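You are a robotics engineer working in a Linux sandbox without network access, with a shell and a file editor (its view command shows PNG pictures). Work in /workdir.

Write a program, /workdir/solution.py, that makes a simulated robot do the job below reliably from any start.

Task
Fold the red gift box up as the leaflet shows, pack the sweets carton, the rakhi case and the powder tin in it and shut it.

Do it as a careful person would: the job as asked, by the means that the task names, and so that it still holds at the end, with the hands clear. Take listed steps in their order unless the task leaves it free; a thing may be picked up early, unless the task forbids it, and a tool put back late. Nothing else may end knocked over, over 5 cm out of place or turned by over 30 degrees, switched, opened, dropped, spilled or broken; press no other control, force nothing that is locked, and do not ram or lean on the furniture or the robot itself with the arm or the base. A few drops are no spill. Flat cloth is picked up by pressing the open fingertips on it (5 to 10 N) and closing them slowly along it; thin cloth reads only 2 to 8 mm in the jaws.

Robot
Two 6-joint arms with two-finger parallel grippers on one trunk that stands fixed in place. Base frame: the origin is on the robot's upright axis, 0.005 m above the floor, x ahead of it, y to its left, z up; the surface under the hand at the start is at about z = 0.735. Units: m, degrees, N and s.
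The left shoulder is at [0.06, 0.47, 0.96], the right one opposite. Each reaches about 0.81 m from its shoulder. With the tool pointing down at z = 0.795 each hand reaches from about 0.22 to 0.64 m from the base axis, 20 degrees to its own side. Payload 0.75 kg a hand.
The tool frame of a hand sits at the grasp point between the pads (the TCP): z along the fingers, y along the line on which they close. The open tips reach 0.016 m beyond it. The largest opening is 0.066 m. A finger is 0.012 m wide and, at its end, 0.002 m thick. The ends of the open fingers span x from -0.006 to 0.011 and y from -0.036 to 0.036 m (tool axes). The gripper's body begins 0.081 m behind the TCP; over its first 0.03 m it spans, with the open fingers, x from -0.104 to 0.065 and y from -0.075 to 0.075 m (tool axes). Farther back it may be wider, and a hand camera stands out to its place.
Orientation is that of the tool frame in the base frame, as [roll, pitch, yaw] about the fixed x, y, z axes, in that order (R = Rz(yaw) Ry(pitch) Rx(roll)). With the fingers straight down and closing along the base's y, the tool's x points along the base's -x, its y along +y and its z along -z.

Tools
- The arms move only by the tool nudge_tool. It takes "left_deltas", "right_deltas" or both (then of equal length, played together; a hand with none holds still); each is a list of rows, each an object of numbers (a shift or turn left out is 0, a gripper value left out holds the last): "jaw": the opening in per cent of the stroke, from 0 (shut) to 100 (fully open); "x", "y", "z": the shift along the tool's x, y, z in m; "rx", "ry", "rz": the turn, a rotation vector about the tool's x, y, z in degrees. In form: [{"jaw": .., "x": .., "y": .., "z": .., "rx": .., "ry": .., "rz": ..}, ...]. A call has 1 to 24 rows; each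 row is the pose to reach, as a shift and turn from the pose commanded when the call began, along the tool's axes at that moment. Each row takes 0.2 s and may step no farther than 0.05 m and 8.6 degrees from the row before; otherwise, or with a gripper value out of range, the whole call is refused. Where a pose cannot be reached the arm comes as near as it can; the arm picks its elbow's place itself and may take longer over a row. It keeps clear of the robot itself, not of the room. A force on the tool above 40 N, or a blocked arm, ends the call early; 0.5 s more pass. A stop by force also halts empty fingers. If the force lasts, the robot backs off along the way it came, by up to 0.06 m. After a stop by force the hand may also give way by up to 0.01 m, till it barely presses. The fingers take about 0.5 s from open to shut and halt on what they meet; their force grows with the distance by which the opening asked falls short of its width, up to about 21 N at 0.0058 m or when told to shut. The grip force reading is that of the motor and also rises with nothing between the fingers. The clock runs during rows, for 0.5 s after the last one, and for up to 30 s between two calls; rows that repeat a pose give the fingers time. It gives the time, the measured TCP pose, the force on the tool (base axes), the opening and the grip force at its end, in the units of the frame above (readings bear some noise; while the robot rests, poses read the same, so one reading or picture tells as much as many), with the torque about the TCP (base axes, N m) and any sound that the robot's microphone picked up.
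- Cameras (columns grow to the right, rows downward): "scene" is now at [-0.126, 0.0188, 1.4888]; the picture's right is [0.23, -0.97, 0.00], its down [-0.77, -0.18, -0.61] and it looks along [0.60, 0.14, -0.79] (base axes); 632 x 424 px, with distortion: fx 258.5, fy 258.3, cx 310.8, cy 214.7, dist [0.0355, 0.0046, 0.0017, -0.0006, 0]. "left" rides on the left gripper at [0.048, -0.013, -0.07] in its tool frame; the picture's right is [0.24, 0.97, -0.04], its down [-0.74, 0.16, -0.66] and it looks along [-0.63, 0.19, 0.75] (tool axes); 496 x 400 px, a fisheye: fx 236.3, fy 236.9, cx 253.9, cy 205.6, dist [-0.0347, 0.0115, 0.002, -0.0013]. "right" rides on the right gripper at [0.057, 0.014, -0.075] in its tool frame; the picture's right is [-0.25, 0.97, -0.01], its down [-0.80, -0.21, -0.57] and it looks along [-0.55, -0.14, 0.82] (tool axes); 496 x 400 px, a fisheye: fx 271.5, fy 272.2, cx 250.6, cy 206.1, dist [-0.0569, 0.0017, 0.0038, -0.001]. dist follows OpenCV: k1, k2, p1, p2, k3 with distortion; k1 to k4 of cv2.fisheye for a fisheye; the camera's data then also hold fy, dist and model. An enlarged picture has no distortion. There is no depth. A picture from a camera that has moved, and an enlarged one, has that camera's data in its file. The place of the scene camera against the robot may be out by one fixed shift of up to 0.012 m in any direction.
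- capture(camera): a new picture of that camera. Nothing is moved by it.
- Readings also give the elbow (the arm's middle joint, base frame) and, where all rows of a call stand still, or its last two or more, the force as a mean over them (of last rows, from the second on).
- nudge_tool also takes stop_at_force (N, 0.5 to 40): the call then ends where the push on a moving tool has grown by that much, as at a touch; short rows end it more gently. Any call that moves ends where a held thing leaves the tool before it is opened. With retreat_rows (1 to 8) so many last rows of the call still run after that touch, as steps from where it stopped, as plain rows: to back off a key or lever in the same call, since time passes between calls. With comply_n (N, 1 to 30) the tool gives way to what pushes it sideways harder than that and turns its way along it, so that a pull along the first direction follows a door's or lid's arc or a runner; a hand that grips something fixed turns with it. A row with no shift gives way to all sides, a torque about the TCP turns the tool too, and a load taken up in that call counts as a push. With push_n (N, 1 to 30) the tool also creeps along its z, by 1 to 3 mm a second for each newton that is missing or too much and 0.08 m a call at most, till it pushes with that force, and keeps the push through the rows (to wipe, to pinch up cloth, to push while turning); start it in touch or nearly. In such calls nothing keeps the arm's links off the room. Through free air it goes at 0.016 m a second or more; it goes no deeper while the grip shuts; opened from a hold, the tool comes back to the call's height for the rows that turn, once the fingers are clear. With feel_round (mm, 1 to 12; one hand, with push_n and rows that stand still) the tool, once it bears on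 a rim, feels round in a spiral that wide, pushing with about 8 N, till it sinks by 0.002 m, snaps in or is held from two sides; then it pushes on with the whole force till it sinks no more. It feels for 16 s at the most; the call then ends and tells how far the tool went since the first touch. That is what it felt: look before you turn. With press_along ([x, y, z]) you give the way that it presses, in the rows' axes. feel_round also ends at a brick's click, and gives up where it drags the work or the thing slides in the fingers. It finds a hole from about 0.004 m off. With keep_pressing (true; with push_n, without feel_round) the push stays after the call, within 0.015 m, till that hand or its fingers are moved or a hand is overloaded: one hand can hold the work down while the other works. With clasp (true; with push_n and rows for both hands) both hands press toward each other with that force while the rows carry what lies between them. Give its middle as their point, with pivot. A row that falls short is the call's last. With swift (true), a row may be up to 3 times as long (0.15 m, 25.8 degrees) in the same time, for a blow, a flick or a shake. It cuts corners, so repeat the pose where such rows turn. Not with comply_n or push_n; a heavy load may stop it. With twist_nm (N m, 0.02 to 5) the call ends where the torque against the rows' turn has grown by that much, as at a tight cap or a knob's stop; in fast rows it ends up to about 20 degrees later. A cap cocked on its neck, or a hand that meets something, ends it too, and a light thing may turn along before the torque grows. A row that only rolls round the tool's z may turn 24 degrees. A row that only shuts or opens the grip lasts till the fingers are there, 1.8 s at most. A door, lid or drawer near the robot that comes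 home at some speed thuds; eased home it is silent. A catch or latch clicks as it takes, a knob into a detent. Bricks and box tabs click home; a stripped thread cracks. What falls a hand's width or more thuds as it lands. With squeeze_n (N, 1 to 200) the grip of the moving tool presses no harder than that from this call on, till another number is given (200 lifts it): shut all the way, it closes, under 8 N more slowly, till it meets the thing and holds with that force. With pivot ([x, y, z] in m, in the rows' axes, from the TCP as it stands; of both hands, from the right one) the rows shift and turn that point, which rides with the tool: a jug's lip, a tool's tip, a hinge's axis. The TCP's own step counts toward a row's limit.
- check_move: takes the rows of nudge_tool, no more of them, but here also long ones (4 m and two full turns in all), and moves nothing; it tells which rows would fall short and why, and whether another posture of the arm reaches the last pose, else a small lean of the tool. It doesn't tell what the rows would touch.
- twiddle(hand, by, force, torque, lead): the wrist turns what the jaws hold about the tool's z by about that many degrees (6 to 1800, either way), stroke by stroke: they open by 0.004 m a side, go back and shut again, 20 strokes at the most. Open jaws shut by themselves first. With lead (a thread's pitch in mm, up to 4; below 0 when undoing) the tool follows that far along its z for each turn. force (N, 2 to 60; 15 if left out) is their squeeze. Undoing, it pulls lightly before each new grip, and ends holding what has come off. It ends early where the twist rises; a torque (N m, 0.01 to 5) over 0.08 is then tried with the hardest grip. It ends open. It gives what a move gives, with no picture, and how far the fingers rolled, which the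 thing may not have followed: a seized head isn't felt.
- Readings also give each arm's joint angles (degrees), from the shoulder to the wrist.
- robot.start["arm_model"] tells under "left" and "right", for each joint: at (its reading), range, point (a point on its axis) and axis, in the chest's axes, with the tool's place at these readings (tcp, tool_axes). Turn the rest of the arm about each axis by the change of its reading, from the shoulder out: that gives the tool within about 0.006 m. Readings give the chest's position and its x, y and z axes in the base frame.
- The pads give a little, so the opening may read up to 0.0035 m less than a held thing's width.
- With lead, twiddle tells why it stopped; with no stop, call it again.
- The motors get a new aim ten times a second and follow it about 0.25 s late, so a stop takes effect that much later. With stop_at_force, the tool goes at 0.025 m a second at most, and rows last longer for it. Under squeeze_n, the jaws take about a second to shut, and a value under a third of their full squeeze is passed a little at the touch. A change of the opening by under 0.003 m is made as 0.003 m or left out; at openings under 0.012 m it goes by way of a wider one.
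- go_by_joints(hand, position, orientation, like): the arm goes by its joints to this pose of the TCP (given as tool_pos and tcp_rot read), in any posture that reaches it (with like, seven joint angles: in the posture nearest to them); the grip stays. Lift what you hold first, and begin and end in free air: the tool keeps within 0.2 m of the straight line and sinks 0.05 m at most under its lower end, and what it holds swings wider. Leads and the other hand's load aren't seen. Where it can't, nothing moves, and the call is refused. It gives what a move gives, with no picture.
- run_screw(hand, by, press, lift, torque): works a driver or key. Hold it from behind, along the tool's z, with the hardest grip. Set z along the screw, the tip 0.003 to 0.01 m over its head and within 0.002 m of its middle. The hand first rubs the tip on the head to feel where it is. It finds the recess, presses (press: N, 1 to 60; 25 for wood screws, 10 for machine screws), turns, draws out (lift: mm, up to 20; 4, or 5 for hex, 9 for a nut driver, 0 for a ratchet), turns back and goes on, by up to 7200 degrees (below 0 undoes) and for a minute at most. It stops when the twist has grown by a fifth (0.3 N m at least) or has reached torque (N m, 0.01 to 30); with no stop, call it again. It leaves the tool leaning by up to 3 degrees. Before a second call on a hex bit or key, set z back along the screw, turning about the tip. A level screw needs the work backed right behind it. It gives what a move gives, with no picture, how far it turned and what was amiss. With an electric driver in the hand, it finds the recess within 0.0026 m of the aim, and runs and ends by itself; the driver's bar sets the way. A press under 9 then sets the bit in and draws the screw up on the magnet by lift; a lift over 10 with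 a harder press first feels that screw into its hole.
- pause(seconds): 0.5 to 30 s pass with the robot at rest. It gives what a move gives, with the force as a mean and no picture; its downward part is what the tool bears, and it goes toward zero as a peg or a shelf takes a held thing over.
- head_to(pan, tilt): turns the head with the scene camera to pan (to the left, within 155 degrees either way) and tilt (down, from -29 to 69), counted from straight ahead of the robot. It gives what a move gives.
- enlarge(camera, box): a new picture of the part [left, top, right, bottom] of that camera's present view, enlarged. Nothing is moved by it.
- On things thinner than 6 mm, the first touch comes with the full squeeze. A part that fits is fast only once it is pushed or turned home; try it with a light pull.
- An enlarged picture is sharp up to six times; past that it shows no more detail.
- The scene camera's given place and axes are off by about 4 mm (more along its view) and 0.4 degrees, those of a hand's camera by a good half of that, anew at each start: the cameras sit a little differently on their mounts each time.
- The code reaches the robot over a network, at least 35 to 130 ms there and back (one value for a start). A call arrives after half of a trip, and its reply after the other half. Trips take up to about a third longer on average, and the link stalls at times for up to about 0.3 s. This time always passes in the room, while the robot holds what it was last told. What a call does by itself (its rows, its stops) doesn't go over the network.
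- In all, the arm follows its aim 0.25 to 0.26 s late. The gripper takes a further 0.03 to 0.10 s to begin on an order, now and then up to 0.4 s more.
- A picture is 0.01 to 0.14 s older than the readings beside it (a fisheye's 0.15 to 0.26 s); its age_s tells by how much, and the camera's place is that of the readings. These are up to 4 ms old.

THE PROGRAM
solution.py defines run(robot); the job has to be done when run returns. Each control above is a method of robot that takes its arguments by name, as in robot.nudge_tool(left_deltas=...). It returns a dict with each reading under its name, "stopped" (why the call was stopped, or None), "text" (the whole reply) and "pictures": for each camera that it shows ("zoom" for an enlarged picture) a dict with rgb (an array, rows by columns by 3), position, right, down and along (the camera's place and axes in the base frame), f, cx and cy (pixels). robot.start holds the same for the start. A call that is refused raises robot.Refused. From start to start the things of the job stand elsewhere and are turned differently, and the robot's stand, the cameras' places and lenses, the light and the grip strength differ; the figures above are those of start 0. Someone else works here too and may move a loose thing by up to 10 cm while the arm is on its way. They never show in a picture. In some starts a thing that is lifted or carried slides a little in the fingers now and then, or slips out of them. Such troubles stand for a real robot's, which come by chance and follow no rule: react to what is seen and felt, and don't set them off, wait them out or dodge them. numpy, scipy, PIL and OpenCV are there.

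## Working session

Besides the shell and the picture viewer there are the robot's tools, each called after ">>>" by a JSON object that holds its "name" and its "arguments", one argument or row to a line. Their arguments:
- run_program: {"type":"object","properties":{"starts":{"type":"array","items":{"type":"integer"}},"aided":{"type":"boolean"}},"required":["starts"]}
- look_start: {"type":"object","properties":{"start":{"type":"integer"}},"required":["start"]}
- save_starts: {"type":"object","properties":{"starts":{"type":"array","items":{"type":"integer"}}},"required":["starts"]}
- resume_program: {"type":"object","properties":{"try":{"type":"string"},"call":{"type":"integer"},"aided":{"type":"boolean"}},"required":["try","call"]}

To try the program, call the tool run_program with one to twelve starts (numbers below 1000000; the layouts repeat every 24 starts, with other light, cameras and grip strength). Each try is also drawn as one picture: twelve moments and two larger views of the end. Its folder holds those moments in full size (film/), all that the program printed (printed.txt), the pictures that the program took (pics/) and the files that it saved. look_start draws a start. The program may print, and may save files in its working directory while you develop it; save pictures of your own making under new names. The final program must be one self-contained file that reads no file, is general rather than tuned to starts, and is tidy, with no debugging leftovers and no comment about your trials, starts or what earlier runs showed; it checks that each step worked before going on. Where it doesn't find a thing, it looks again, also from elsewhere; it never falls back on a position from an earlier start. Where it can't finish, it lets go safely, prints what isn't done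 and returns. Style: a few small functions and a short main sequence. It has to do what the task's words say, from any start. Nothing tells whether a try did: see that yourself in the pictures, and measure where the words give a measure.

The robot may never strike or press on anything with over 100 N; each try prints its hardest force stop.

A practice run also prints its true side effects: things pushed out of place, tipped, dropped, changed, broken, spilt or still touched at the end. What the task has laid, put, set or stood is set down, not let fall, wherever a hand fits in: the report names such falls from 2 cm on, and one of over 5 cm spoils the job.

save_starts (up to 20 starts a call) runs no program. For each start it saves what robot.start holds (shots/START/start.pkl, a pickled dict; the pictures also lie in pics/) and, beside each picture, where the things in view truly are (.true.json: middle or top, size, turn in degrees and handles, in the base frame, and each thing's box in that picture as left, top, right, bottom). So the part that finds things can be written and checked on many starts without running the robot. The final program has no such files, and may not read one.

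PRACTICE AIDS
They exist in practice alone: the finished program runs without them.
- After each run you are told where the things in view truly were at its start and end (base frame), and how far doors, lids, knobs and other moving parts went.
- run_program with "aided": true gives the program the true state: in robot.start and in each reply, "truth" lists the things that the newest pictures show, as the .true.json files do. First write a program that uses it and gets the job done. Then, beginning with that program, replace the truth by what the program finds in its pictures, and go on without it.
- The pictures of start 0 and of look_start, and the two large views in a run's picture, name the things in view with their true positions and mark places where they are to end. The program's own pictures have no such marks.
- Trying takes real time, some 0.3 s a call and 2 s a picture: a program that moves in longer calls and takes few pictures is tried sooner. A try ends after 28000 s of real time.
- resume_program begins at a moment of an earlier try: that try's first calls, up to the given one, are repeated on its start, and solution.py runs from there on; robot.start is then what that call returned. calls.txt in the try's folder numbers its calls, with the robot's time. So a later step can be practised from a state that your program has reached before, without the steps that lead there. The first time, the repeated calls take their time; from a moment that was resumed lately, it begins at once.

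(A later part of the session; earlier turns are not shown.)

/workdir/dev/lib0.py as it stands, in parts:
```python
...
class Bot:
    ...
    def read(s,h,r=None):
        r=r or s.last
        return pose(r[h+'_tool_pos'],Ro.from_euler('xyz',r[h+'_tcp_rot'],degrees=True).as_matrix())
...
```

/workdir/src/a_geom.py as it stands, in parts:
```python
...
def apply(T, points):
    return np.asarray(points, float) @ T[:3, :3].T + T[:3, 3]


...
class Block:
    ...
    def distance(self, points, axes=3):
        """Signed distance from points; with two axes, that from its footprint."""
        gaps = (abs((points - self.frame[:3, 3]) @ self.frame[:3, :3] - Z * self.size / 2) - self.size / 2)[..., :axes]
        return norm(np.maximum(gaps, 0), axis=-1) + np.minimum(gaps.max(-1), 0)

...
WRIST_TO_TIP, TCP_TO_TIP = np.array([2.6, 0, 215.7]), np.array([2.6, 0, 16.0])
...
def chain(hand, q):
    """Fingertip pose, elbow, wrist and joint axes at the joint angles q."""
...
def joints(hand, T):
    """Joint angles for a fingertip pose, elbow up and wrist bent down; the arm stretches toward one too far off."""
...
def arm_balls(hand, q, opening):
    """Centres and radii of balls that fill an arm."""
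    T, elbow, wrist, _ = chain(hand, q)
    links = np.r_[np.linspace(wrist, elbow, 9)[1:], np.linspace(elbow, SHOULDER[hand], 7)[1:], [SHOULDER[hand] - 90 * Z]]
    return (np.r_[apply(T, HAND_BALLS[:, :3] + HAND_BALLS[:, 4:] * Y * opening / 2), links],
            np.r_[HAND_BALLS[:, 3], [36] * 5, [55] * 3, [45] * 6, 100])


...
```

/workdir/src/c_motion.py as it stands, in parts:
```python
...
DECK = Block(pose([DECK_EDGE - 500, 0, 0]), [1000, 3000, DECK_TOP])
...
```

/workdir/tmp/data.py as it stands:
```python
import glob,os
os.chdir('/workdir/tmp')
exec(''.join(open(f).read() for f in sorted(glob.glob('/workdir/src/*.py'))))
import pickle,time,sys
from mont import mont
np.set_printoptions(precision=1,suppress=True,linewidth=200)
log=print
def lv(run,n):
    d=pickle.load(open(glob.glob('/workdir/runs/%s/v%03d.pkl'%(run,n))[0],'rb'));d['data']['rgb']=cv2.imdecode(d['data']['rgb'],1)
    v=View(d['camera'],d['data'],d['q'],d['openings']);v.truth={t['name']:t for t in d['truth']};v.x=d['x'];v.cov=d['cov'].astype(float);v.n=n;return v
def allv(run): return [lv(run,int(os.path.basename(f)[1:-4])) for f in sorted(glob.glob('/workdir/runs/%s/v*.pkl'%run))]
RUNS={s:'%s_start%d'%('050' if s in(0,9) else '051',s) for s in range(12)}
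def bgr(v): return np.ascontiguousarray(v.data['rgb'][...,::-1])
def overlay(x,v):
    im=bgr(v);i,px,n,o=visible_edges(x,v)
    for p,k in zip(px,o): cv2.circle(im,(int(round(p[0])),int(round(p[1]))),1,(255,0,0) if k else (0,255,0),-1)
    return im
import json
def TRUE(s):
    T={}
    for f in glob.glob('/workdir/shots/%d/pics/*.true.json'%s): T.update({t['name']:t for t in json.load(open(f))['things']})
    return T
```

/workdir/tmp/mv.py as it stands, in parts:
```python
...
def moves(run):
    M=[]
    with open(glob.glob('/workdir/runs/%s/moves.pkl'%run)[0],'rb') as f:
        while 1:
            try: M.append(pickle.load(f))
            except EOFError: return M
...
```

```bash
cd /workdir && cat src/a_geom.py | sed -n 1,227p
```

```text
"""Fold the red gift box, pack three gifts in it and shut it.

Lengths are in millimetres and angles in degrees, except where the robot is called.
Box frame: origin on the table under the middle of the box's floor, y toward the front wall, z up.
A hand's pose is that of the point between its fingertips.
"""
from collections import namedtuple
from contextlib import suppress
from copy import deepcopy
from functools import partial
from itertools import product, zip_longest

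import cv2
import numpy as np
from numpy.linalg import inv, norm
from scipy.optimize import minimize
from scipy.spatial.transform import Rotation

# ---------------------------------------------------------------- geometry

X, Y, Z = np.eye(3)
DOWN = np.diag([-1.0, 1.0, -1.0])


def rot(vector):
    return cv2.Rodrigues(np.radians(np.asarray(vector, float)))[0]


def rotvec(R):
    return Rotation.from_matrix(R[:3, :3]).as_rotvec(degrees=True)


def pose(p=(0, 0, 0), R=np.eye(3)):
    T = np.eye(4)
    T[:3, :3], T[:3, 3] = R, p
    return T


def offset(six):
    return pose(six[:3], rot(six[3:]))


def about(point, vector):
    R = rot(vector)
    return pose(point - R @ point, R)


def apply(T, points):
    return np.asarray(points, float) @ T[:3, :3].T + T[:3, 3]


def unit(v):
    return v / (norm(v, axis=-1, keepdims=True) + 1e-12)


def blend(A, B, t):
    return pose(A[:3, 3] + t * (B - A)[:3, 3], A[:3, :3] @ rot(t * rotvec(A[:3, :3].T @ B[:3, :3])))


def wrap(angle, period=360):
    return (angle + period / 2) % period - period / 2


class Block:
    """A cuboid that stands on its frame's origin."""

    def __init__(self, frame, size):
        self.frame, self.size = frame, np.array(size, float)

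    def footprint(self):
        return apply(self.frame, list(product((-0.5, 0.5), (-0.5, 0.5), [0])) * self.size)

    def distance(self, points, axes=3):
        """Signed distance from points; with two axes, that from its footprint."""
        gaps = (abs((points - self.frame[:3, 3]) @ self.frame[:3, :3] - Z * self.size / 2) - self.size / 2)[..., :axes]
        return norm(np.maximum(gaps, 0), axis=-1) + np.minimum(gaps.max(-1), 0)

    def clearance(self, points):
        """How far some points keep from it, or how far they would shove it aside."""
        over = apply(inv(self.frame), points)[:, 2] > self.size[2] + 5
        return np.where(over, self.distance(points), self.distance(points, 2)).min()


# ---------------------------------------------------------------- the arms

HANDS = ("left", "right")
OTHER = {"left": "right", "right": "left"}
SHOULDER = {"left": np.array([60.0, 470, 960]), "right": np.array([60.0, -470, 960])}
UPPER_ARM, FOREARM, ELBOW_BEND = 305.9, 300.0, 11.23
WRIST_TO_TIP, TCP_TO_TIP = np.array([2.6, 0, 215.7]), np.array([2.6, 0, 16.0])


def nearer_hand(point):
    return min(HANDS, key=lambda hand: norm(point - SHOULDER[hand]))


def chain(hand, q):
    """Fingertip pose, elbow, wrist and joint axes at the joint angles q."""
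    waist = rot(Z * q[0])
    elbow = SHOULDER[hand] + UPPER_ARM * waist @ rot(Y * (q[1] + ELBOW_BEND))[:, 2]
    forearm = waist @ rot(Y * (q[1] + q[2])) @ rot(Z * q[3])
    wrist = elbow + FOREARM * forearm[:, 2]
    R = forearm @ rot(Y * q[4]) @ rot(Z * q[5])
    axes = np.array([Z, waist[:, 1], waist[:, 1], forearm[:, 2], forearm[:, 1], R[:, 2]])
    return pose(wrist + R @ WRIST_TO_TIP, R), elbow, wrist, axes


def joints(hand, T):
    """Joint angles for a fingertip pose, elbow up and wrist bent down; the arm stretches toward one too far off."""
    d = T[:3, 3] - T[:3, :3] @ WRIST_TO_TIP - SHOULDER[hand]
    reach = min(norm(d), UPPER_ARM + FOREARM - 0.01)
    waist, slope = np.degrees([np.arctan2(d[1], d[0]), np.arccos(d[2] / norm(d))])
    upper, fore = (np.degrees(np.arccos((a * a + reach * reach - b * b) / (2 * a * reach)))
                   for a, b in ((UPPER_ARM, FOREARM), (FOREARM, UPPER_ARM)))
    M = (rot(Z * waist) @ rot(Y * (slope + fore))).T @ T[:3, :3]
    wrist = np.degrees([np.arctan2(M[1, 2], M[0, 2]), np.arccos(min(M[2, 2], 1)), np.arctan2(M[2, 1], -M[2, 0])])
    return np.array([waist, slope - upper - ELBOW_BEND, upper + fore + ELBOW_BEND, *wrist])


def sag_and_friction(hand, q, push=(0, 0, 0)):
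    """How far each joint gives under the arm's weight and the fingertips' push, and how far it trails its command."""
    T, elbow, wrist, axes = chain(hand, q)
    gripper = 0.1 * T[:3, 2] + 0.007 * T[:3, 0]
    forearm = gripper + 1.75e-3 * (wrist - elbow)
    arm = forearm + 3.04e-3 * (elbow - SHOULDER[hand])
    load = (np.cross(Z, [arm, arm, forearm, gripper, gripper, gripper]) * axes).sum(1)
    torque = np.cross(axes, T[:3, 3] - np.array([SHOULDER[hand]] * 2 + [elbow] + [wrist] * 3)) @ push / 1000
    sag = load * [0, 1.02, 0.98, 4.18, 1.58, 0] - torque * [0.25, 0.19, 0.2, 0.45, 0.45, 1.0]
    return sag, [0.12, 0.19, 0.42, 0.12, 0.17, 0.13] + abs(sag) * [0, 0.59, 0, 0.39, 0, 0]


def hand_balls():
    """Balls (x, y, z, radius, side of the jaw) that fill a shut hand, in the axes of its fingertips."""
    finger = [(0, 0.7 * r, -2.7 * r, r) for r in (2, 3, 4.5)]
    finger += [(s * x, y, z, r) for s in (-1, 1) for x, y, z, r in
               ((4, 1, -3, 1.7), (5, 2, -8, 2.7), (6, 4, -15, 4), (7, 6, -23, 5.5), (9, 8.5, -33, 7.5),
                (11, 12, -46, 10), (16, 14.5, -61, 12), (16, 16, -77, 13))]
    balls = [(x, side * y, z, r, side) for side in (-1, 1) for x, y, z, r in finger]
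    balls += [(0, y, -108, 26, 0) for y in (-58, -30, 0, 30, 58)]
    balls += [(0, 0, z, 38, 0) for z in (-145, -180, -215)]
    return np.array(balls + [(50, 0, -95, 25, 0), (-85, 0, -137, 34, 0), (-50, 0, -143, 22, 0)], float)


HAND_BALLS = hand_balls()


def arm_balls(hand, q, opening):
    """Centres and radii of balls that fill an arm."""
    T, elbow, wrist, _ = chain(hand, q)
    links = np.r_[np.linspace(wrist, elbow, 9)[1:], np.linspace(elbow, SHOULDER[hand], 7)[1:], [SHOULDER[hand] - 90 * Z]]
    return (np.r_[apply(T, HAND_BALLS[:, :3] + HAND_BALLS[:, 4:] * Y * opening / 2), links],
            np.r_[HAND_BALLS[:, 3], [36] * 5, [55] * 3, [45] * 6, 100])


# ---------------------------------------------------------------- the box

CARD = 1.5


def box_panels():
    """name: (parent, outline in the flat blank); an outline's first edge is the crease to its parent."""
    def strip(y0, y1, w0, w1):
        return [(-w0, y0), (w0, y0), (w1, y1), (-w1, y1)]

    panels = {"floor": (None, strip(-74.5, 74.5, 91, 91)),
              "front": ("floor", strip(74.5, 126.5, 91, 91)),
              "rim": ("front", strip(126.5, 131.4, 88.6, 88.6)),
              "inner": ("rim", strip(131.4, 182.3, 88.6, 85.9)),
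              "back": ("floor", strip(-74.5, -126.5, 91, 91)),
              "lid": ("back", strip(-126.5, -269, 87.3, 87.3)),
              "flap": ("lid", strip(-269, -313.3, 83.2, 71.5))}
    for side, s in (("far", 1), ("near", -1)):
        for name, parent, outline in (
                ("side", "floor", [(91, -72.3), (91, 72.3), (142.9, 72.3), (142.9, -72.3)]),
                ("front ear", side + " side", [(92.5, 72.3), (141.5, 72.3), (141.5, 112), (131.4, 132.2), (92.5, 132.2)]),
                ("back ear", side + " side", [(92.5, -72.3), (141.5, -72.3), (141.5, -109.2), (131.6, -129.1), (92.5, -129.1)]),
                ("wing", "lid", [(87.3, -264), (87.3, -129.5), (97, -133), (106.4, -139.4), (120.6, -157.5), (132.4, -181),
                                 (132.4, -246.5)])):
            panels[f"{side} {name}"] = (parent, [(s * x, y) for x, y in outline])
    return {name: (parent, anticlockwise(np.c_[outline, [CARD / 2] * len(outline)]))
            for name, (parent, outline) in panels.items()}


def anticlockwise(corners):
    turning = np.cross(corners[1] - corners[0], corners[2] - corners[1])[2]
    return corners if turning > 0 else np.roll(corners[::-1], 2, axis=0)


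PANELS = box_panels()
CREASES = list(PANELS)[1:]


def panel_frames(box, angles):
    """For each panel, the motion that takes it from the flat blank to its place."""
    frames = {"floor": box}
    for name in CREASES:
        parent, corners = PANELS[name]
        frames[name] = frames[parent] @ about(corners[0], unit(corners[1] - corners[0]) * angles.get(name, 0))
    return frames


def edge_points(step=4.0):
    """Points along all panels' edges: place, direction and number of the panel."""
    rows = [(*(a + unit(b - a) * t), *unit(b - a), k)
            for k, (_, corners) in enumerate(PANELS.values())
            for a, b in zip(corners, np.roll(corners, -1, axis=0)) for t in np.arange(3, norm(b - a) - 2, step)]
    rows = np.array(rows)
    return rows[:, :3], rows[:, 3:6], rows[:, 6].astype(int)


EDGE_AT, EDGE_ALONG, EDGE_PANEL = edge_points()


def cast(frames, origin, rays):
    """Distance to the first panel along each ray and that panel's number (-1 for none)."""
    depth, hit = np.full(len(rays), np.inf), np.full(len(rays), -1)
    for k, (name, (_, corners)) in enumerate(PANELS.items()):
        back = inv(frames[name])
        o, d = apply(back, origin), rays @ back[:3, :3].T
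        t = (CARD / 2 - o[2]) / (d[:, 2] + 1e-12)
        inward = np.cross(Z, unit(np.roll(corners, -1, axis=0) - corners))
        inside = ((o + t[:, None] * d) @ inward.T > (corners * inward).sum(1) - 0.8).all(1)
        first = inside & (t > 0) & (t < depth)
        depth[first], hit[first] = t[first], k
    return depth, hit
```

```bash
cd /workdir && ./lg 081_start9 | sed -n '/ 183 /,/next step 3/p' | cut -c1-220; cat src/d_survey.py; cat tmp/mv.py; cat > tmp/t.py <<'E'
exec(open('/workdir/tmp/mv.py').read())
np.set_printoptions(precision=0,suppress=True,linewidth=200)
for m in moves('081_start5'):
    if 130<=m['n']<=146:
        q=joints('right',m['cmd']);print(m['n'],m['fn'][-4:-2],m['cmd'][:3,3],'qcmd',q,'q',m['q'],'wrist',apply(m['cmd'],-WRIST_TO_TIP),apply(chain('right',m['q'])[0],-WRIST_TO_TIP))
E
python3 tmp/t.py
```

```text
 look 183 0.69 [ 408.8 -332.7 -22. ] (409, -337, 746, -22, 0) fs 90/88.3 ffe 0/-11.2 fbe 0/-11.2
== saved 183 next step 2 t=301
 slide [ 346. -317.7] -2
 look 187 0.73 [ 408.9 -332.7 -22.1] (409, -337, 746, -22, 0) ffe 0/-11.2 fbe 0/-11.2
 grip slide r 0 [88.9 0.9 25.9] [88.1 0.9 25.9] w0.8 F27.6 [-2 0 4]
 look 194 0.6 [ 344.8 -317.5 -2.1] (346, -321, 746, -2, 0) ffe 0/-11.2 fbe 0/-11.2
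MISHAP the box was moved [bring_in_left, calibrate, require]
== saved 214 mishap t=366
 look 215 0.6 [ 344.8 -317.5 -2.1] (346, -321, 746, -2, 0) fbe 0/-11.2 ns 81/83.2
 look 218 0.62 [ 344.8 -317.6 -2.1] (346, -321, 746, -2, 0) ffe 0/-11.2 fbe 0/-11.2
== saved 238 next step 3 t=414

# ---------------------------------------------------------------- getting to know the table

LOOKOUTS = {"right": [((0, -60, 150), 0, 0, -45), ((20, 30, 90), 0, 0, -125), ((0, -30, 70), 80, 30, -165), ((20, -150, 80), 0, 0, -20),
                      ((0, -200, 110), 60, 45, -80), ((-30, -30, 70), -90, 30, 150), ((0, 20, 70), 0, 0, 125), ((0, -60, 60), 0, 25, 0)],
            "left": [((-20, 140, 150), 0, 15, 40), ((0, 80, 90), 0, 25, 0), ((-50, 100, 90), -45, 45, 40), ((-30, 120, 100), 0, 15, 110),
                     ((-30, 100, 90), 50, 35, 10), ((-30, 120, 100), 0, 15, -100), ((-50, 100, 100), -20, 45, -80)]}


def find_blank(rig):
    """Park the arms and find the flat blank and the leaflet from the head."""
    for hand in HANDS:
        rig.home(hand)
    for pan in (-5, -30, 20):
        rig.reply, rig.belief = rig.robot.head_to(pan=pan, tilt=54), Belief()
        rig.wide = rig.view("scene")
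        rig.belief.x = locate(rig.belief.x, rig.wide, range(-180, 180, 4), 500)
        if rig.belief.update([rig.overview()]) > SEEN and (leaflet := find_leaflet(rig.belief.x, rig.wide)):
            rig.blocks = {"leaflet": leaflet}
            return
    raise Failed("the flat box and its leaflet aren't in sight")


def lookout(rig, hand, point, turn, lean, roll):
    """A pose over the blank, drawn toward the arm's own ground as far as need be."""
    point = apply(rig.belief.box, point)
    inward = unit((SHOULDER[hand] - point) * [1, 1, 0])
    poses = [pose(point + inward * nearer + X * aside, attitude(bearing(-inward) + turn, lean, roll * share))
             for nearer, aside, share in product(range(0, 200, 30), (0, 40, -40), (1, 0.8))]
    return min(poses, key=lambda T: rig.cramp(hand, [T]) + 30 * norm(T[:3, 3] - point))


def calibrate(rig, hand):
    """Learn an arm's errors from its camera's pictures of the box."""
    belief, views = rig.belief, []
    x = belief.x
    for place in LOOKOUTS[hand]:
        rig.travel(hand, lookout(rig, hand, *place), jaw=66, rest=2)
        views.append(rig.view(hand))
        x, cov, share = belief.fit(views, (40, 30, 20, 10, 5, 3, 2)[min(len(views), 3) - 1:], x)
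    rig.park(hand)
    _, _, miss, expected = find_edges(belief.x, rig.overview(), 3)
    require((abs(miss) < 1).sum() > SEEN * len(expected), "the box was moved")
    require(share > SEEN, f"the {hand} hand's camera doesn't see the box")
    belief.x, belief.cov = x, cov


def ground(rig, point, name):
    """The point under another at which a gift would stand: on the table, the board or another gift."""
    tops = [block.frame[2, 3] + block.size[2] for other, block in rig.blocks.items()
            if other not in (name, "leaflet") and block.distance(point, 2) < 0]
    return np.array([*point[:2], max(tops, default=rig.belief.x[2])])


def sight(rig, name, view, point, reach):
    """Search a view for a gift around a point and note its place; returns whether it is there."""
    block = spot(rig.belief.x, view, GIFTS[name], point, reach)
    foot = ground(rig, block.frame[:3, 3], name) if "board" in rig.blocks else point
    if abs(foot[2] - point[2]) > 2:
        block = spot(rig.belief.x, view, GIFTS[name], foot, 30)
    block, share = refine(rig.belief.x, view, GIFTS[name], block)
    if share > GIFTS[name].enough:
        rig.blocks[name] = block
    return share > GIFTS[name].enough


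def find_gift(rig, name):
    """Whether the head finds a gift: where it was, else where it seems to be, else anywhere on the table."""
    def places():
        for hand in HANDS:
            rig.park(hand)
            if name in rig.blocks:
                yield rig.blocks[name].frame[:3, 3]
        middle = np.array([450, 0, rig.belief.x[2] + BOARD.height])
        yield spot(rig.belief.x, rig.view("scene"), GIFTS[name], middle, 450).frame[:3, 3]
        for point in middle + grid((-100, 120), (120, -120, 360, -360)).reshape(-1, 3):
            yield spot(rig.belief.x, rig.close_up(point, 60), GIFTS[name], point, 130).frame[:3, 3]

    return any(sight(rig, name, rig.close_up(point, 36), point, 40) for point in places())


def survey(rig):
    """Find the box, calibrate the right arm on it, and find the other things; between them all there is table."""
    find_blank(rig)
    calibrate(rig, "right")
    x = rig.belief.x
    for name in GIFTS:
        require(find_gift(rig, name), f"the {name} isn't in sight")
    middle = np.mean([rig.blocks[name].frame[:3, 3] for name in GIFTS], axis=0) - Z * BOARD.height
    view = rig.close_up(middle, 64)
    board, share = refine(x, view, BOARD, spot(x, view, BOARD, middle, 90))
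    require(share > BOARD.enough, "the board under the gifts isn't in sight")
    rig.blocks |= {"board": board, "leaflet": find_leaflet(x, rig.wide) or rig.blocks["leaflet"]}
    points = np.r_[edges_in_space(x)[0], board.footprint(), rig.blocks["leaflet"].footprint()]
    rig.table = cv2.convexHull(np.float32(points[:, :2]))

exec(open('/workdir/tmp/data.py').read())
def moves(run):
    M=[]
    with open(glob.glob('/workdir/runs/%s/moves.pkl'%run)[0],'rb') as f:
        while 1:
            try: M.append(pickle.load(f))
            except EOFError: return M
def torque(m):
    h=m['h'];T,el,wr,ax=chain(h,m['q']);tcp=apply(T,-TCP_TO_TIP);F=np.array(m['r'].get('mean force',m['r']['force']))
    return np.cross(ax,tcp-np.array([SHOULDER[h]]*2+[el]+[wr]*3))@F/1000+ax@m['r']['moment']
132 ['approach', 'travel'] [ 372. -122.  818.] qcmd [  60.   22.  124. -100.   28. -139.] q [  60.   22.  124. -101.   28. -138.] wrist [ 227. -180.  967.] [ 227. -181.  966.]
135 ['slide', 'follow'] [ 375. -117.  767.] qcmd [  60.   32.  123. -116.   30. -121.] q [  60.   32.  123. -116.   30. -122.] wrist [ 229. -177.  914.] [ 227. -180.  912.]
136 ['slide', 'grip2'] [ 375. -117.  767.] qcmd [  60.   32.  123. -116.   30. -121.] q [  60.   32.  123. -116.   30. -121.] wrist [ 229. -177.  914.] [ 228. -180.  912.]
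137 ['slide', 'slide'] [ 347. -151.  764.] qcmd [  63.   29.  130. -114.   35. -115.] q [  63.   29.  131. -114.   35. -115.] wrist [ 197. -200.  912.] [ 198. -201.  912.]
138 ['slide', 'grip2'] [ 347. -151.  764.] qcmd [  63.   29.  130. -114.   35. -115.] q [  63.   29.  131. -114.   35. -115.] wrist [ 197. -200.  912.] [ 198. -201.  912.]
139 ['slide', 'withdraw'] [ 298. -166.  819.] qcmd [  71.   15.  138.  -98.   36. -126.] q [  68.   20.  137. -103.   35. -122.] wrist [ 148. -216.  966.] [ 162. -213.  947.]
140 ['let_go', 'grip2'] [ 311. -163.  802.] qcmd [  68.   19.  137. -103.   35. -122.] q [  68.   20.  137. -104.   35. -121.] wrist [ 163. -212.  951.] [ 162. -213.  947.]
141 ['let_go', 'withdraw'] [ 283. -172.  832.] qcmd [  73.   11.  140.  -93.   37. -130.] q [  69.   20.  137. -103.   36. -122.] wrist [ 134. -222.  980.] [ 160. -212.  947.]
142 ['let_go', 'withdraw'] [ 283. -172.  833.] qcmd [  74.   11.  140.  -93.   38. -129.] q [  69.   20.  137. -103.   36. -122.] wrist [ 132. -221.  980.] [ 160. -213.  946.]
143 ['let_go', 'withdraw'] [ 282. -172.  833.] qcmd [  74.   11.  140.  -93.   38. -129.] q [  69.   20.  137. -103.   36. -122.] wrist [ 132. -221.  980.] [ 160. -213.  946.]
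144 ['let_go', 'withdraw'] [ 282. -172.  833.] qcmd [  74.   11.  140.  -93.   38. -129.] q [  69.   20.  137. -103.   36. -122.] wrist [ 132. -221.  980.] [ 160. -213.  946.]
145 ['let_go', 'withdraw'] [ 282. -172.  833.] qcmd [  74.   11.  140.  -93.   38. -129.] q [  69.   20.  137. -103.   36. -122.] wrist [ 132. -221.  980.] [ 160. -213.  946.]
```

```bash
cd /workdir && grep -n "DECK_" src/*.py | head; ls runs/081_start5/film; grep -h "meet the robot" runs/*/log.txt | cut -c1-60 | sort | uniq -c | head -30; grep -l "meet the robot" runs/*/log.txt; cat > tmp/t.py <<'E'
exec(open('/workdir/tmp/mv.py').read())
np.set_printoptions(precision=0,suppress=True,linewidth=200)
for m in moves('081_start5'):
    if m['n']==141:
        c,r=arm_balls('right',m['q'],30);print(np.c_[c,r,DECK.distance(c)-r][r>20])
E
python3 tmp/t.py
```

```text
src/b_vision.py:3:DECK_EDGE, DECK_TOP = 186.0, 833.0
src/b_vision.py:95:        free &= eye[0] + rays[:, 0] * (DECK_TOP - eye[2]) / rays[:, 2] > DECK_EDGE + 8
src/c_motion.py:12:DECK = Block(pose([DECK_EDGE - 500, 0, 0]), [1000, 3000, DECK_TOP])
00_0s.png
01_14s.png
02_41s.png
03_49s.png
04_69s.png
05_87s.png
06_111s.png
07_137s.png
08_165s.png
09_197s.png
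10_245s.png
11_263s.png
      1   !! 100 right hand out of reach, approached as far as the a
      1   !! 139 right hand out of reach, approached as far as the a
      1   !! 141 right hand out of reach, approached as far as the a
      1   !! 142 right hand out of reach, approached as far as the a
      1   !! 143 right hand out of reach, approached as far as the a
      1   !! 144 right hand out of reach, approached as far as the a
      1   !! 145 right hand out of reach, approached as far as the a
      1   !! 331 left hand out of reach, approached as far as the ar
      1   !! 39 right hand out of reach, approached as far as the ar
      2   !! 40 right hand out of reach, approached as far as the ar
      1   !! 406 right hand out of reach, approached as far as the a
      1   !! 427 right hand out of reach, approached as far as the a
      1   !! 77 right hand out of reach, approached as far as the ar
      1   !! 82 right hand out of reach, approached as far as the ar
      1 [ 150. -150.  650.] right hand would fall short: row 3 (row 
      1 [ 200. -150.  650.] right hand would fall short: row 3 (row 
      1 [ 220. -150.  650.] right hand would fall short: row 3 (row 
      1 [ 240. -150.  650.] right hand would fall short: row 3 (row 
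runs/008_start0/log.txt
runs/009_start0/log.txt
runs/010_start0/log.txt
runs/019_start0/log.txt
runs/029_start0/log.txt
runs/071_start6/log.txt
runs/073_start9/log.txt
runs/081_start5/log.txt
[[ 196. -199.  830.   26.  -16.]
 [ 215. -194.  850.   26.    7.]
 [ 234. -188.  872.   26.   36.]
 [ 254. -182.  894.   26.   66.]
 [ 273. -177.  914.   26.   93.]
 [ 209. -196.  898.   38.   31.]
 [ 185. -203.  922.   38.   51.]
 [ 160. -210.  946.   38.   75.]
 [ 230. -137.  863.   25.   28.]
 [ 238. -276.  892.   34.   44.]
 [ 224. -243.  896.   22.   52.]
 [ 155. -226.  981.   36.  112.]
 [ 150. -240. 1015.   36.  146.]
 [ 144. -254. 1050.   36.  181.]
 [ 139. -268. 1084.   36.  215.]
 [ 134. -282. 1119.   36.  250.]
 [ 128. -295. 1153.   55.  265.]
 [ 123. -309. 1188.   55.  300.]
 [ 117. -323. 1222.   55.  334.]
 [ 108. -348. 1178.   45.  300.]
 [  98. -372. 1135.   45.  257.]
 [  89. -397. 1091.   45.  213.]
 [  79. -421. 1047.   45.  169.]
 [  70. -446. 1004.   45.  126.]
 [  60. -470.  960.   45.   82.]
 [  60. -470.  870.  100.  -63.]]
```

View /workdir/runs/081_start5/film.png

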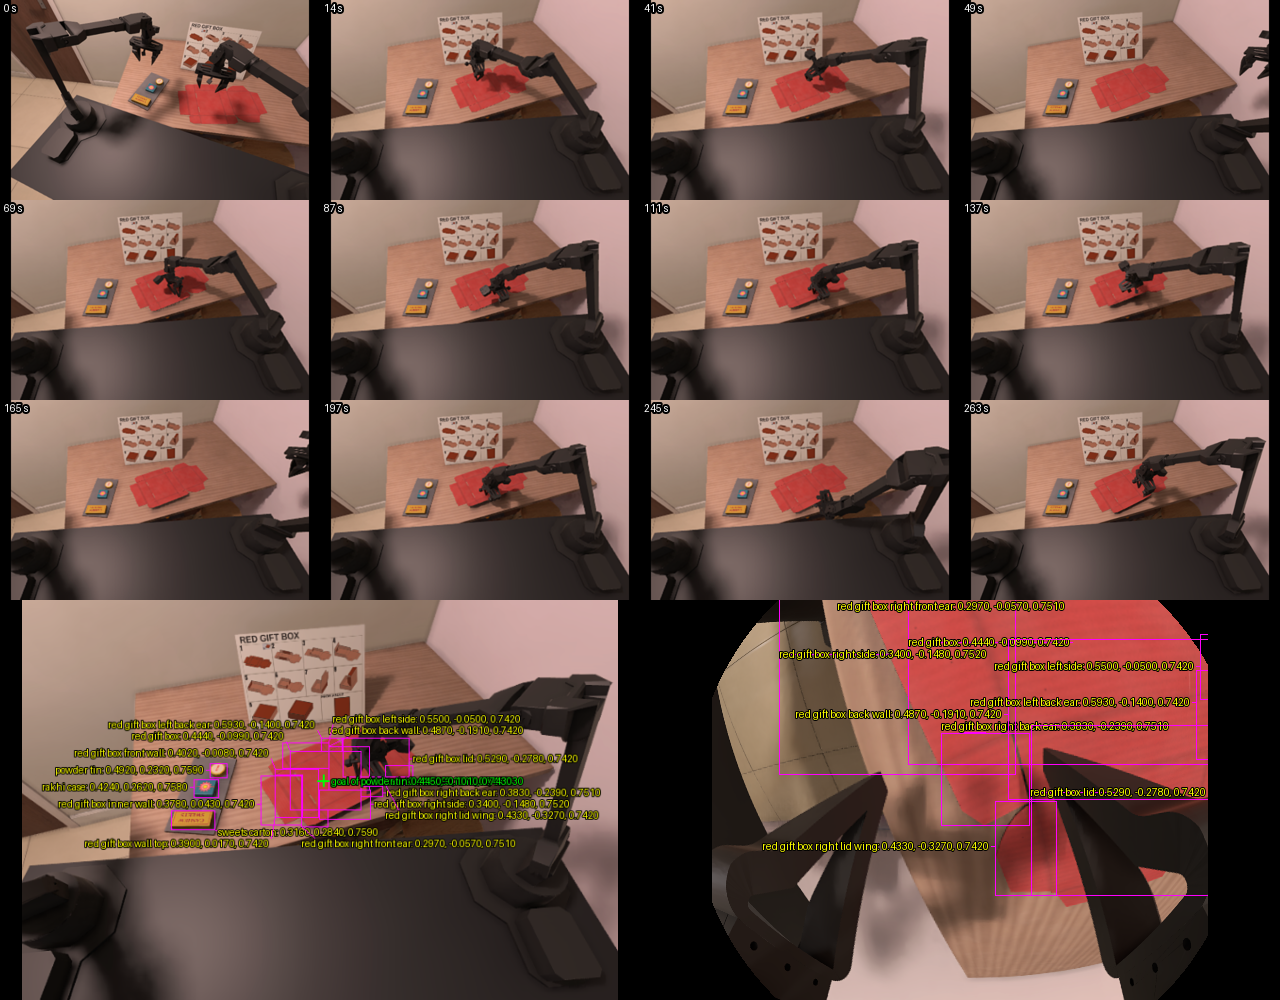

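```bash
cd /workdir && cat src/b_vision.py; cat tmp/sub.py
```

```text
# ---------------------------------------------------------------- seeing

DECK_EDGE, DECK_TOP = 186.0, 833.0
SEEN, FOUND = 0.5, 0.38


class View:
    """A picture with its camera and the arms' readings."""

    def __init__(self, camera, picture, q, openings):
        self.camera, self.data, self.q, self.openings = camera, picture, dict(q), dict(openings)
        self.rgb = cv2.GaussianBlur(picture["rgb"].astype(np.float32), (0, 0), 0.7)
        self.red = np.clip(0.55 * np.percentile(redness(self.rgb), 98), 0.2, 0.3)
        self.votes = np.where(redness(self.rgb) > self.red, 1, -1 * (self.rgb.max(2) > 90))
        u, _, vt = np.linalg.svd(np.array([picture["right"], picture["down"], picture["along"]]).T)
        self.mount = pose(1000 * np.array(picture["position"]), u @ vt)
        if camera in HANDS:
            self.mount = inv(chain(camera, q[camera])[0]) @ self.mount

    def pixels(self, points):
        """Where points, given in the camera's axes, show."""
        x, y, z = np.moveaxis(points, -1, 0)
        model, k = self.data.get("model"), self.data.get("dist")
        if model == "fisheye":
            r = np.hypot(x, y) + 1e-9
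            t = np.minimum(np.arctan2(r, z), 1.6)
            s = t * (1 + k[0] * t ** 2 + k[1] * t ** 4 + k[2] * t ** 6 + k[3] * t ** 8) / r
            a, b = x * s, y * s
        else:
            a, b = x / np.maximum(z, 1e-3), y / np.maximum(z, 1e-3)
            if model:
                r = a * a + b * b
                s = 1 + k[0] * r + k[1] * r * r + k[4] * r ** 3
                a, b = a * s + 2 * k[2] * a * b + k[3] * (r + 2 * a * a), b * s + k[2] * (r + 2 * b * b) + 2 * k[3] * a * b
        return np.stack([self.data["f"] * a + self.data["cx"], self.data.get("fy", self.data["f"]) * b + self.data["cy"]], -1)

    def colours(self, pixels):
        return cv2.remap(self.rgb, pixels.astype(np.float32), None, cv2.INTER_LINEAR)


def redness(rgb):
    return (rgb[..., 0] - rgb[..., 1]) / (rgb[..., 0] + rgb[..., 1] + 10)


STATE = ["x", "y", "z", "pitch", "roll", "yaw"] + CREASES
BOX, FOLDS = slice(0, 6), slice(6, 20)
ERRORS = {"scene": slice(20, 26), "left": slice(26, 44), "right": slice(44, 62)}


def box_pose(x):
    """The box may be pitched up on its front edge or rolled up on its far edge."""
    return pose(x[:3], rot(Z * x[5])) @ about(75 * Y, -X * x[3]) @ about(91 * X, Y * x[4])


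def true_tip(x, hand, q):
    errors = x[ERRORS[hand]]
    return arm_base(x, hand) @ chain(hand, q + errors[12:])[0]


def arm_base(x, hand):
    return pose(SHOULDER[hand]) @ offset(x[ERRORS[hand]][6:12]) @ pose(-SHOULDER[hand])


def camera_pose(x, view):
    T = view.mount @ offset(x[ERRORS[view.camera]][:6])
    return true_tip(x, view.camera, view.q[view.camera]) @ T if view.camera in HANDS else T


def colours_at(x, view, points):
    return view.colours(view.pixels(apply(inv(camera_pose(x, view)), points)))


def grid(xs, ys, z=0.0):
    return np.stack(np.broadcast_arrays(np.asarray(xs, float)[:, None], ys, z), -1)


def edges_in_space(x):
    frames = panel_frames(box_pose(x), dict(zip(CREASES, x[FOLDS])))
    T = np.array(list(frames.values()))[EDGE_PANEL]
    return np.einsum("nij,nj->ni", T[:, :3, :3], EDGE_AT) + T[:, :3, 3], T[:, :3, :3], frames


def unhidden(x, view, points):
    """Which points the robot itself doesn't hide from a camera."""
    camera = camera_pose(x, view)
    eye = camera[:3, 3]
    rays, depth = unit(points - eye), norm(points - eye, axis=1)
    free = rays @ camera[:3, 2] > 0.55
    for hand in HANDS:
        centres, radii = arm_balls(hand, joints(hand, true_tip(x, hand, view.q[hand])), view.openings[hand])
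        along, distance = rays @ (centres - eye).T, norm(centres - eye, axis=1)
        radii = radii + 1 + 0.012 * distance
        free &= ~((distance ** 2 - along ** 2 < radii ** 2) & (along > 0) & (along < depth[:, None]) & (distance > 1.3 * radii)).any(1)
    if view.camera == "scene":
        free &= eye[0] + rays[:, 0] * (DECK_TOP - eye[2]) / rays[:, 2] > DECK_EDGE + 8
    return free


def edge_motion(x, view, free):
    """Pixels of all edge points and how they move with the free parts of the state."""
    points, back = edges_in_space(x)[0], inv(camera_pose(x, view))
    pixels = view.pixels(apply(back, points))
    J = np.zeros((len(points), 2, len(x)))
    for i in np.r_[BOX, FOLDS, ERRORS[view.camera]]:
        if free[i]:
            moved = x + 0.01 * (np.arange(len(x)) == i)
            seen = apply(back, edges_in_space(moved)[0]) if i < FOLDS.stop else apply(inv(camera_pose(moved, view)), points)
            J[:, :, i] = (view.pixels(seen) - pixels) / 0.01
    return J


def visible_edges(x, view):
    """Edge points that should show: number, pixel, outward normal, and whether no card lies behind them."""
    points, axes, frames = edges_in_space(x)
    camera = camera_pose(x, view)
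    eye, back = camera[:3, 3], inv(camera)
    rays, depth = unit(points - eye), norm(points - eye, axis=1)
    along, face = np.einsum("nij,nj->ni", axes, EDGE_ALONG), axes[:, :, 2]
    out = unit(np.cross(along, rays)) * np.sign((rays * face).sum(1))[:, None]
    aside = out * (1.2 + 2.5 * depth / view.data["f"])[:, None]
    behind_depth, behind = cast(frames, eye, unit(points + aside - eye))
    faces = np.array([T[:3, 2] for T in frames.values()])
    distinct = (behind < 0) | (abs((faces[behind] * face).sum(1)) < 0.85) & (behind_depth > depth - 15)
    index = np.flatnonzero(distinct & (cast(frames, eye, rays)[0] > depth - 4) & unhidden(x, view, points))
    points = (points + face * CARD / 2 * np.sign((out * face).sum(1))[:, None])[index]
    pixels = view.pixels(apply(back, points))
    normal = unit(view.pixels(apply(back, points + 0.1 * along[index])) - pixels)[:, ::-1] * [1, -1]
    normal *= np.sign(((view.pixels(apply(back, points + 0.1 * out[index])) - pixels) * normal).sum(1))[:, None]
    inside = ((pixels > 3) & (pixels < np.array(view.rgb.shape[1::-1]) - 4)).all(1)
    return index[inside], pixels[inside], normal[inside], behind[index][inside] < 0


def edge_strength(view, pixels, normal, outline, reach):
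    """How much each place along the normals looks like an edge of the card; 1 is just enough."""
    steps = np.arange(-reach - 3, reach + 3.01, 0.5)
    rgb = view.colours(pixels[:, None] + normal[:, None] * steps[:, None])
    red, light = redness(rgb), np.log(rgb.sum(2) + 30)
    against_table = (red[:, 4:-8] - red[:, 8:-4]) / 0.05
    against_card = abs(light[:, 4:-8] - light[:, 8:-4]) / 0.06 * (red[:, 12:] > view.red)
    strength = np.where(outline[:, None], against_table, against_card)
    return steps[6:-6], strength * (red[:, 3:-9] > view.red) * (rgb[:, 12:].max(2) > 25)


def find_edges(x, view, reach):
    """Edge points found within reach pixels of their expected place: number, normal and distance."""
    index, pixels, normal, outline = visible_edges(x, view)
    if not len(index):
        return index, normal, np.zeros(0), index
    steps, strength = edge_strength(view, pixels, normal, outline, reach)
    peak = (strength[:, 1:-1] >= strength[:, :-2]) & (strength[:, 1:-1] >= strength[:, 2:]) & (strength[:, 1:-1] > 1)
    k = (peak * np.minimum(strength, 3 + 0.1 * strength)[:, 1:-1] / (1 + (steps[1:-1] / reach) ** 2)).argmax(1) + 1
    a, b, c = (strength[np.arange(len(k)), k + i] for i in (-1, 0, 1))
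    found = peak.any(1)
    return index[found], normal[found], (steps[k] + 0.25 * (a - c) / np.minimum(a - 2 * b + c, -1e-6))[found], index


def covered_red(x, view):
    """By how many pixels the red ones in the box's silhouette outnumber the others, but for those as dark as the robot."""
    back, mask = inv(camera_pose(x, view)), np.zeros(view.votes.shape, np.uint8)
    for name, T in panel_frames(back @ box_pose(x), dict(zip(CREASES, x[FOLDS]))).items():
        cv2.fillConvexPoly(mask, np.int32(view.pixels(apply(T, PANELS[name][1])).round()), 1)
    return view.votes[mask > 0].sum()


def evidence(x, views):
    """How well the views, first the head's, bear a state out: what shows counts for it, what is missing against it."""
    edges = [find_edges(x, view, 4) for view in views]
    return covered_red(x, views[0]) / 300 + sum(len(found) - 0.45 * len(expected) for found, _, _, expected in edges)


def sweep(*names, **fixed):
    """All the ways in which some creases may stand."""
    return [dict(zip(names, angles), **fixed) for angles in product(range(90, -4, -3 * len(names))[::-1], repeat=len(names))]


def with_angles(x, angles):
    return np.array([angles.get(name, value) for name, value in zip_longest(STATE, x)])


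def likeliest(x, options, views):
    """Options for some creases' angles, in the order in which the views bear them out."""
    return sorted(options, key=lambda option: -evidence(with_angles(x, option), views))


def locate(x, view, turns, reach):
    """The state with the box moved and turned to where its silhouette best covers red."""
    eye, half, cell = camera_pose(x, view)[:3, 3], 380, 4
    steps = np.arange(-half - reach, half + reach, cell)
    red = np.clip(redness(colours_at(x, view, x[:3] + grid(steps, steps))), 0.1, 0.4)
    matches = []
    for turn in turns:
        mask = np.zeros((2 * half // cell,) * 2, np.float32)
        for name, T in panel_frames(box_pose(x) @ pose(R=rot(Z * turn)), dict(zip(CREASES, x[FOLDS]))).items():
            rays = apply(T, PANELS[name][1]) - eye
            shadow = eye + rays * (x[2] - eye[2]) / rays[:, 2:] - x[:3]
            cv2.fillConvexPoly(mask, np.round((shadow[:, 1::-1] + half) / cell).astype(np.int32), 1)
        band = cv2.dilate(mask, np.ones((11, 11))) - mask
        _, score, _, (j, i) = cv2.minMaxLoc(cv2.matchTemplate(red, mask / mask.sum() - band / band.sum(), cv2.TM_CCORR))
        matches.append((score, i * cell - reach, j * cell - reach, turn))
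    moved = x.copy()
    moved[[0, 1, 5]] += max(matches)[1:]
    return moved


class Belief:
    """Mean and covariance of the box's pose, its creases' angles and the errors of the cameras and the arms."""

    def __init__(self):
        arm = [2, 2, 2, 0.25, 0.25, 0.25, 3, 3, 3, 0.4, 0.4, 0.4, 0.5, 0.6, 0.6, 3, 2.5, 3]
        self.x = np.r_[450, 0, 735, np.zeros(59)]
        self.cov = np.diag(np.square([30, 30, 10, 0.01, 0.01, 5] + [0.01] * 14 + [7, 7, 8, 0.4, 0.4, 0.4] + arm + arm))

    @property
    def box(self):
        return pose(self.x[:3], rot(Z * self.x[5]))

    @property
    def frames(self):
        return panel_frames(box_pose(self.x), self.angles)

    @property
    def angles(self):
        return dict(zip(CREASES, self.x[FOLDS]))

    def expect(self, name, angle, spread):
        i = STATE.index(name)
        self.x[i], self.cov[i], self.cov[:, i] = angle, 0, 0
        self.cov[i, i] = spread ** 2

    def loosen(self, shift, turn, hands=()):
        """Allow for the box having slid, its creases having crept and some arms having taken another posture."""
        self.cov[[0, 1, 5], [0, 1, 5]] += np.square([shift, shift, turn])
        self.cov[FOLDS, FOLDS] += 0.3 * np.diag(self.x[FOLDS] > 5)
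        for hand in hands:
            i = np.r_[ERRORS[hand]][6:]
            self.cov[i, i] += np.square([0.3] * 3 + [0.02] * 3 + [0.05, 0.05, 0.05, 0.15, 0.15, 0.15])

    def fit(self, views, reaches, start=None):
        """The state that best explains the views, its covariance, and the share of expected edges that were found."""
        x = (self.x if start is None else start).copy()
        prior, free = inv(self.cov), np.diag(self.cov) > 0.011 ** 2
        motions = [edge_motion(x, view, free) for view in views]
        for reach in reaches:
            found = [find_edges(x, view, reach) for view in views]
            J = np.concatenate([np.einsum("nk,nkp->np", f[1], motion[f[0]]) for f, motion in zip(found, motions)])
            miss, step = np.concatenate([f[2] for f in found]), np.zeros(len(x))
            for scale in np.maximum(0.5, reach * np.array([0.6, 0.4, 0.25, 0.15, 0.15])):
                weight = 1 / (1 + ((miss - J @ step) / scale) ** 2) ** 2 / (3 * scale) ** 2
                information = prior + J.T @ (J * weight[:, None])
                step = np.linalg.solve(information, prior @ (self.x - x) + J.T @ (weight * miss))
            x += step
            if abs(step).max() > 3:
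                motions = [edge_motion(x, view, free) for view in views]
        return x, inv(information), (abs(miss - J @ step) < 1.2).sum() / (sum(len(f[3]) for f in found) + 5)

    def update(self, views, doubts=(), enough=SEEN):
        """Take in new views; returns the share of edges found. A doubt is a crease that may stand anyhow, or a list of options."""
        start = self.fit(views[:1], (30, 15, 8, 4))[0]
        x, cov, share = self.fit(views, (24, 16, 10, 5, 3, 2), start)
        for doubt in doubts:
            options = likeliest(x, sweep(doubt) if doubt in CREASES else doubt, views)
            for option in options[:1 + len(options) // 64]:
                if abs(with_angles(x, option) - x).max() > 4:
                    guess = deepcopy(self)
                    for name, angle in option.items():
                        guess.expect(name, angle, 8)
                    fitted = guess.fit(views, (16, 10, 5, 3, 2), with_angles(x, option))
                    if evidence(fitted[0], views) > evidence(x, views) + 3:
                        self.x, self.cov, (x, cov, share) = guess.x, guess.cov, fitted
        if share > enough:
            self.x, self.cov = x, cov
        return share


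def sub(f,a,b):
    f='/workdir/'+f;s=open(f).read();assert s.count(a)==1,(f,a,s.count(a));open(f,'w').write(s.replace(a,b))
```

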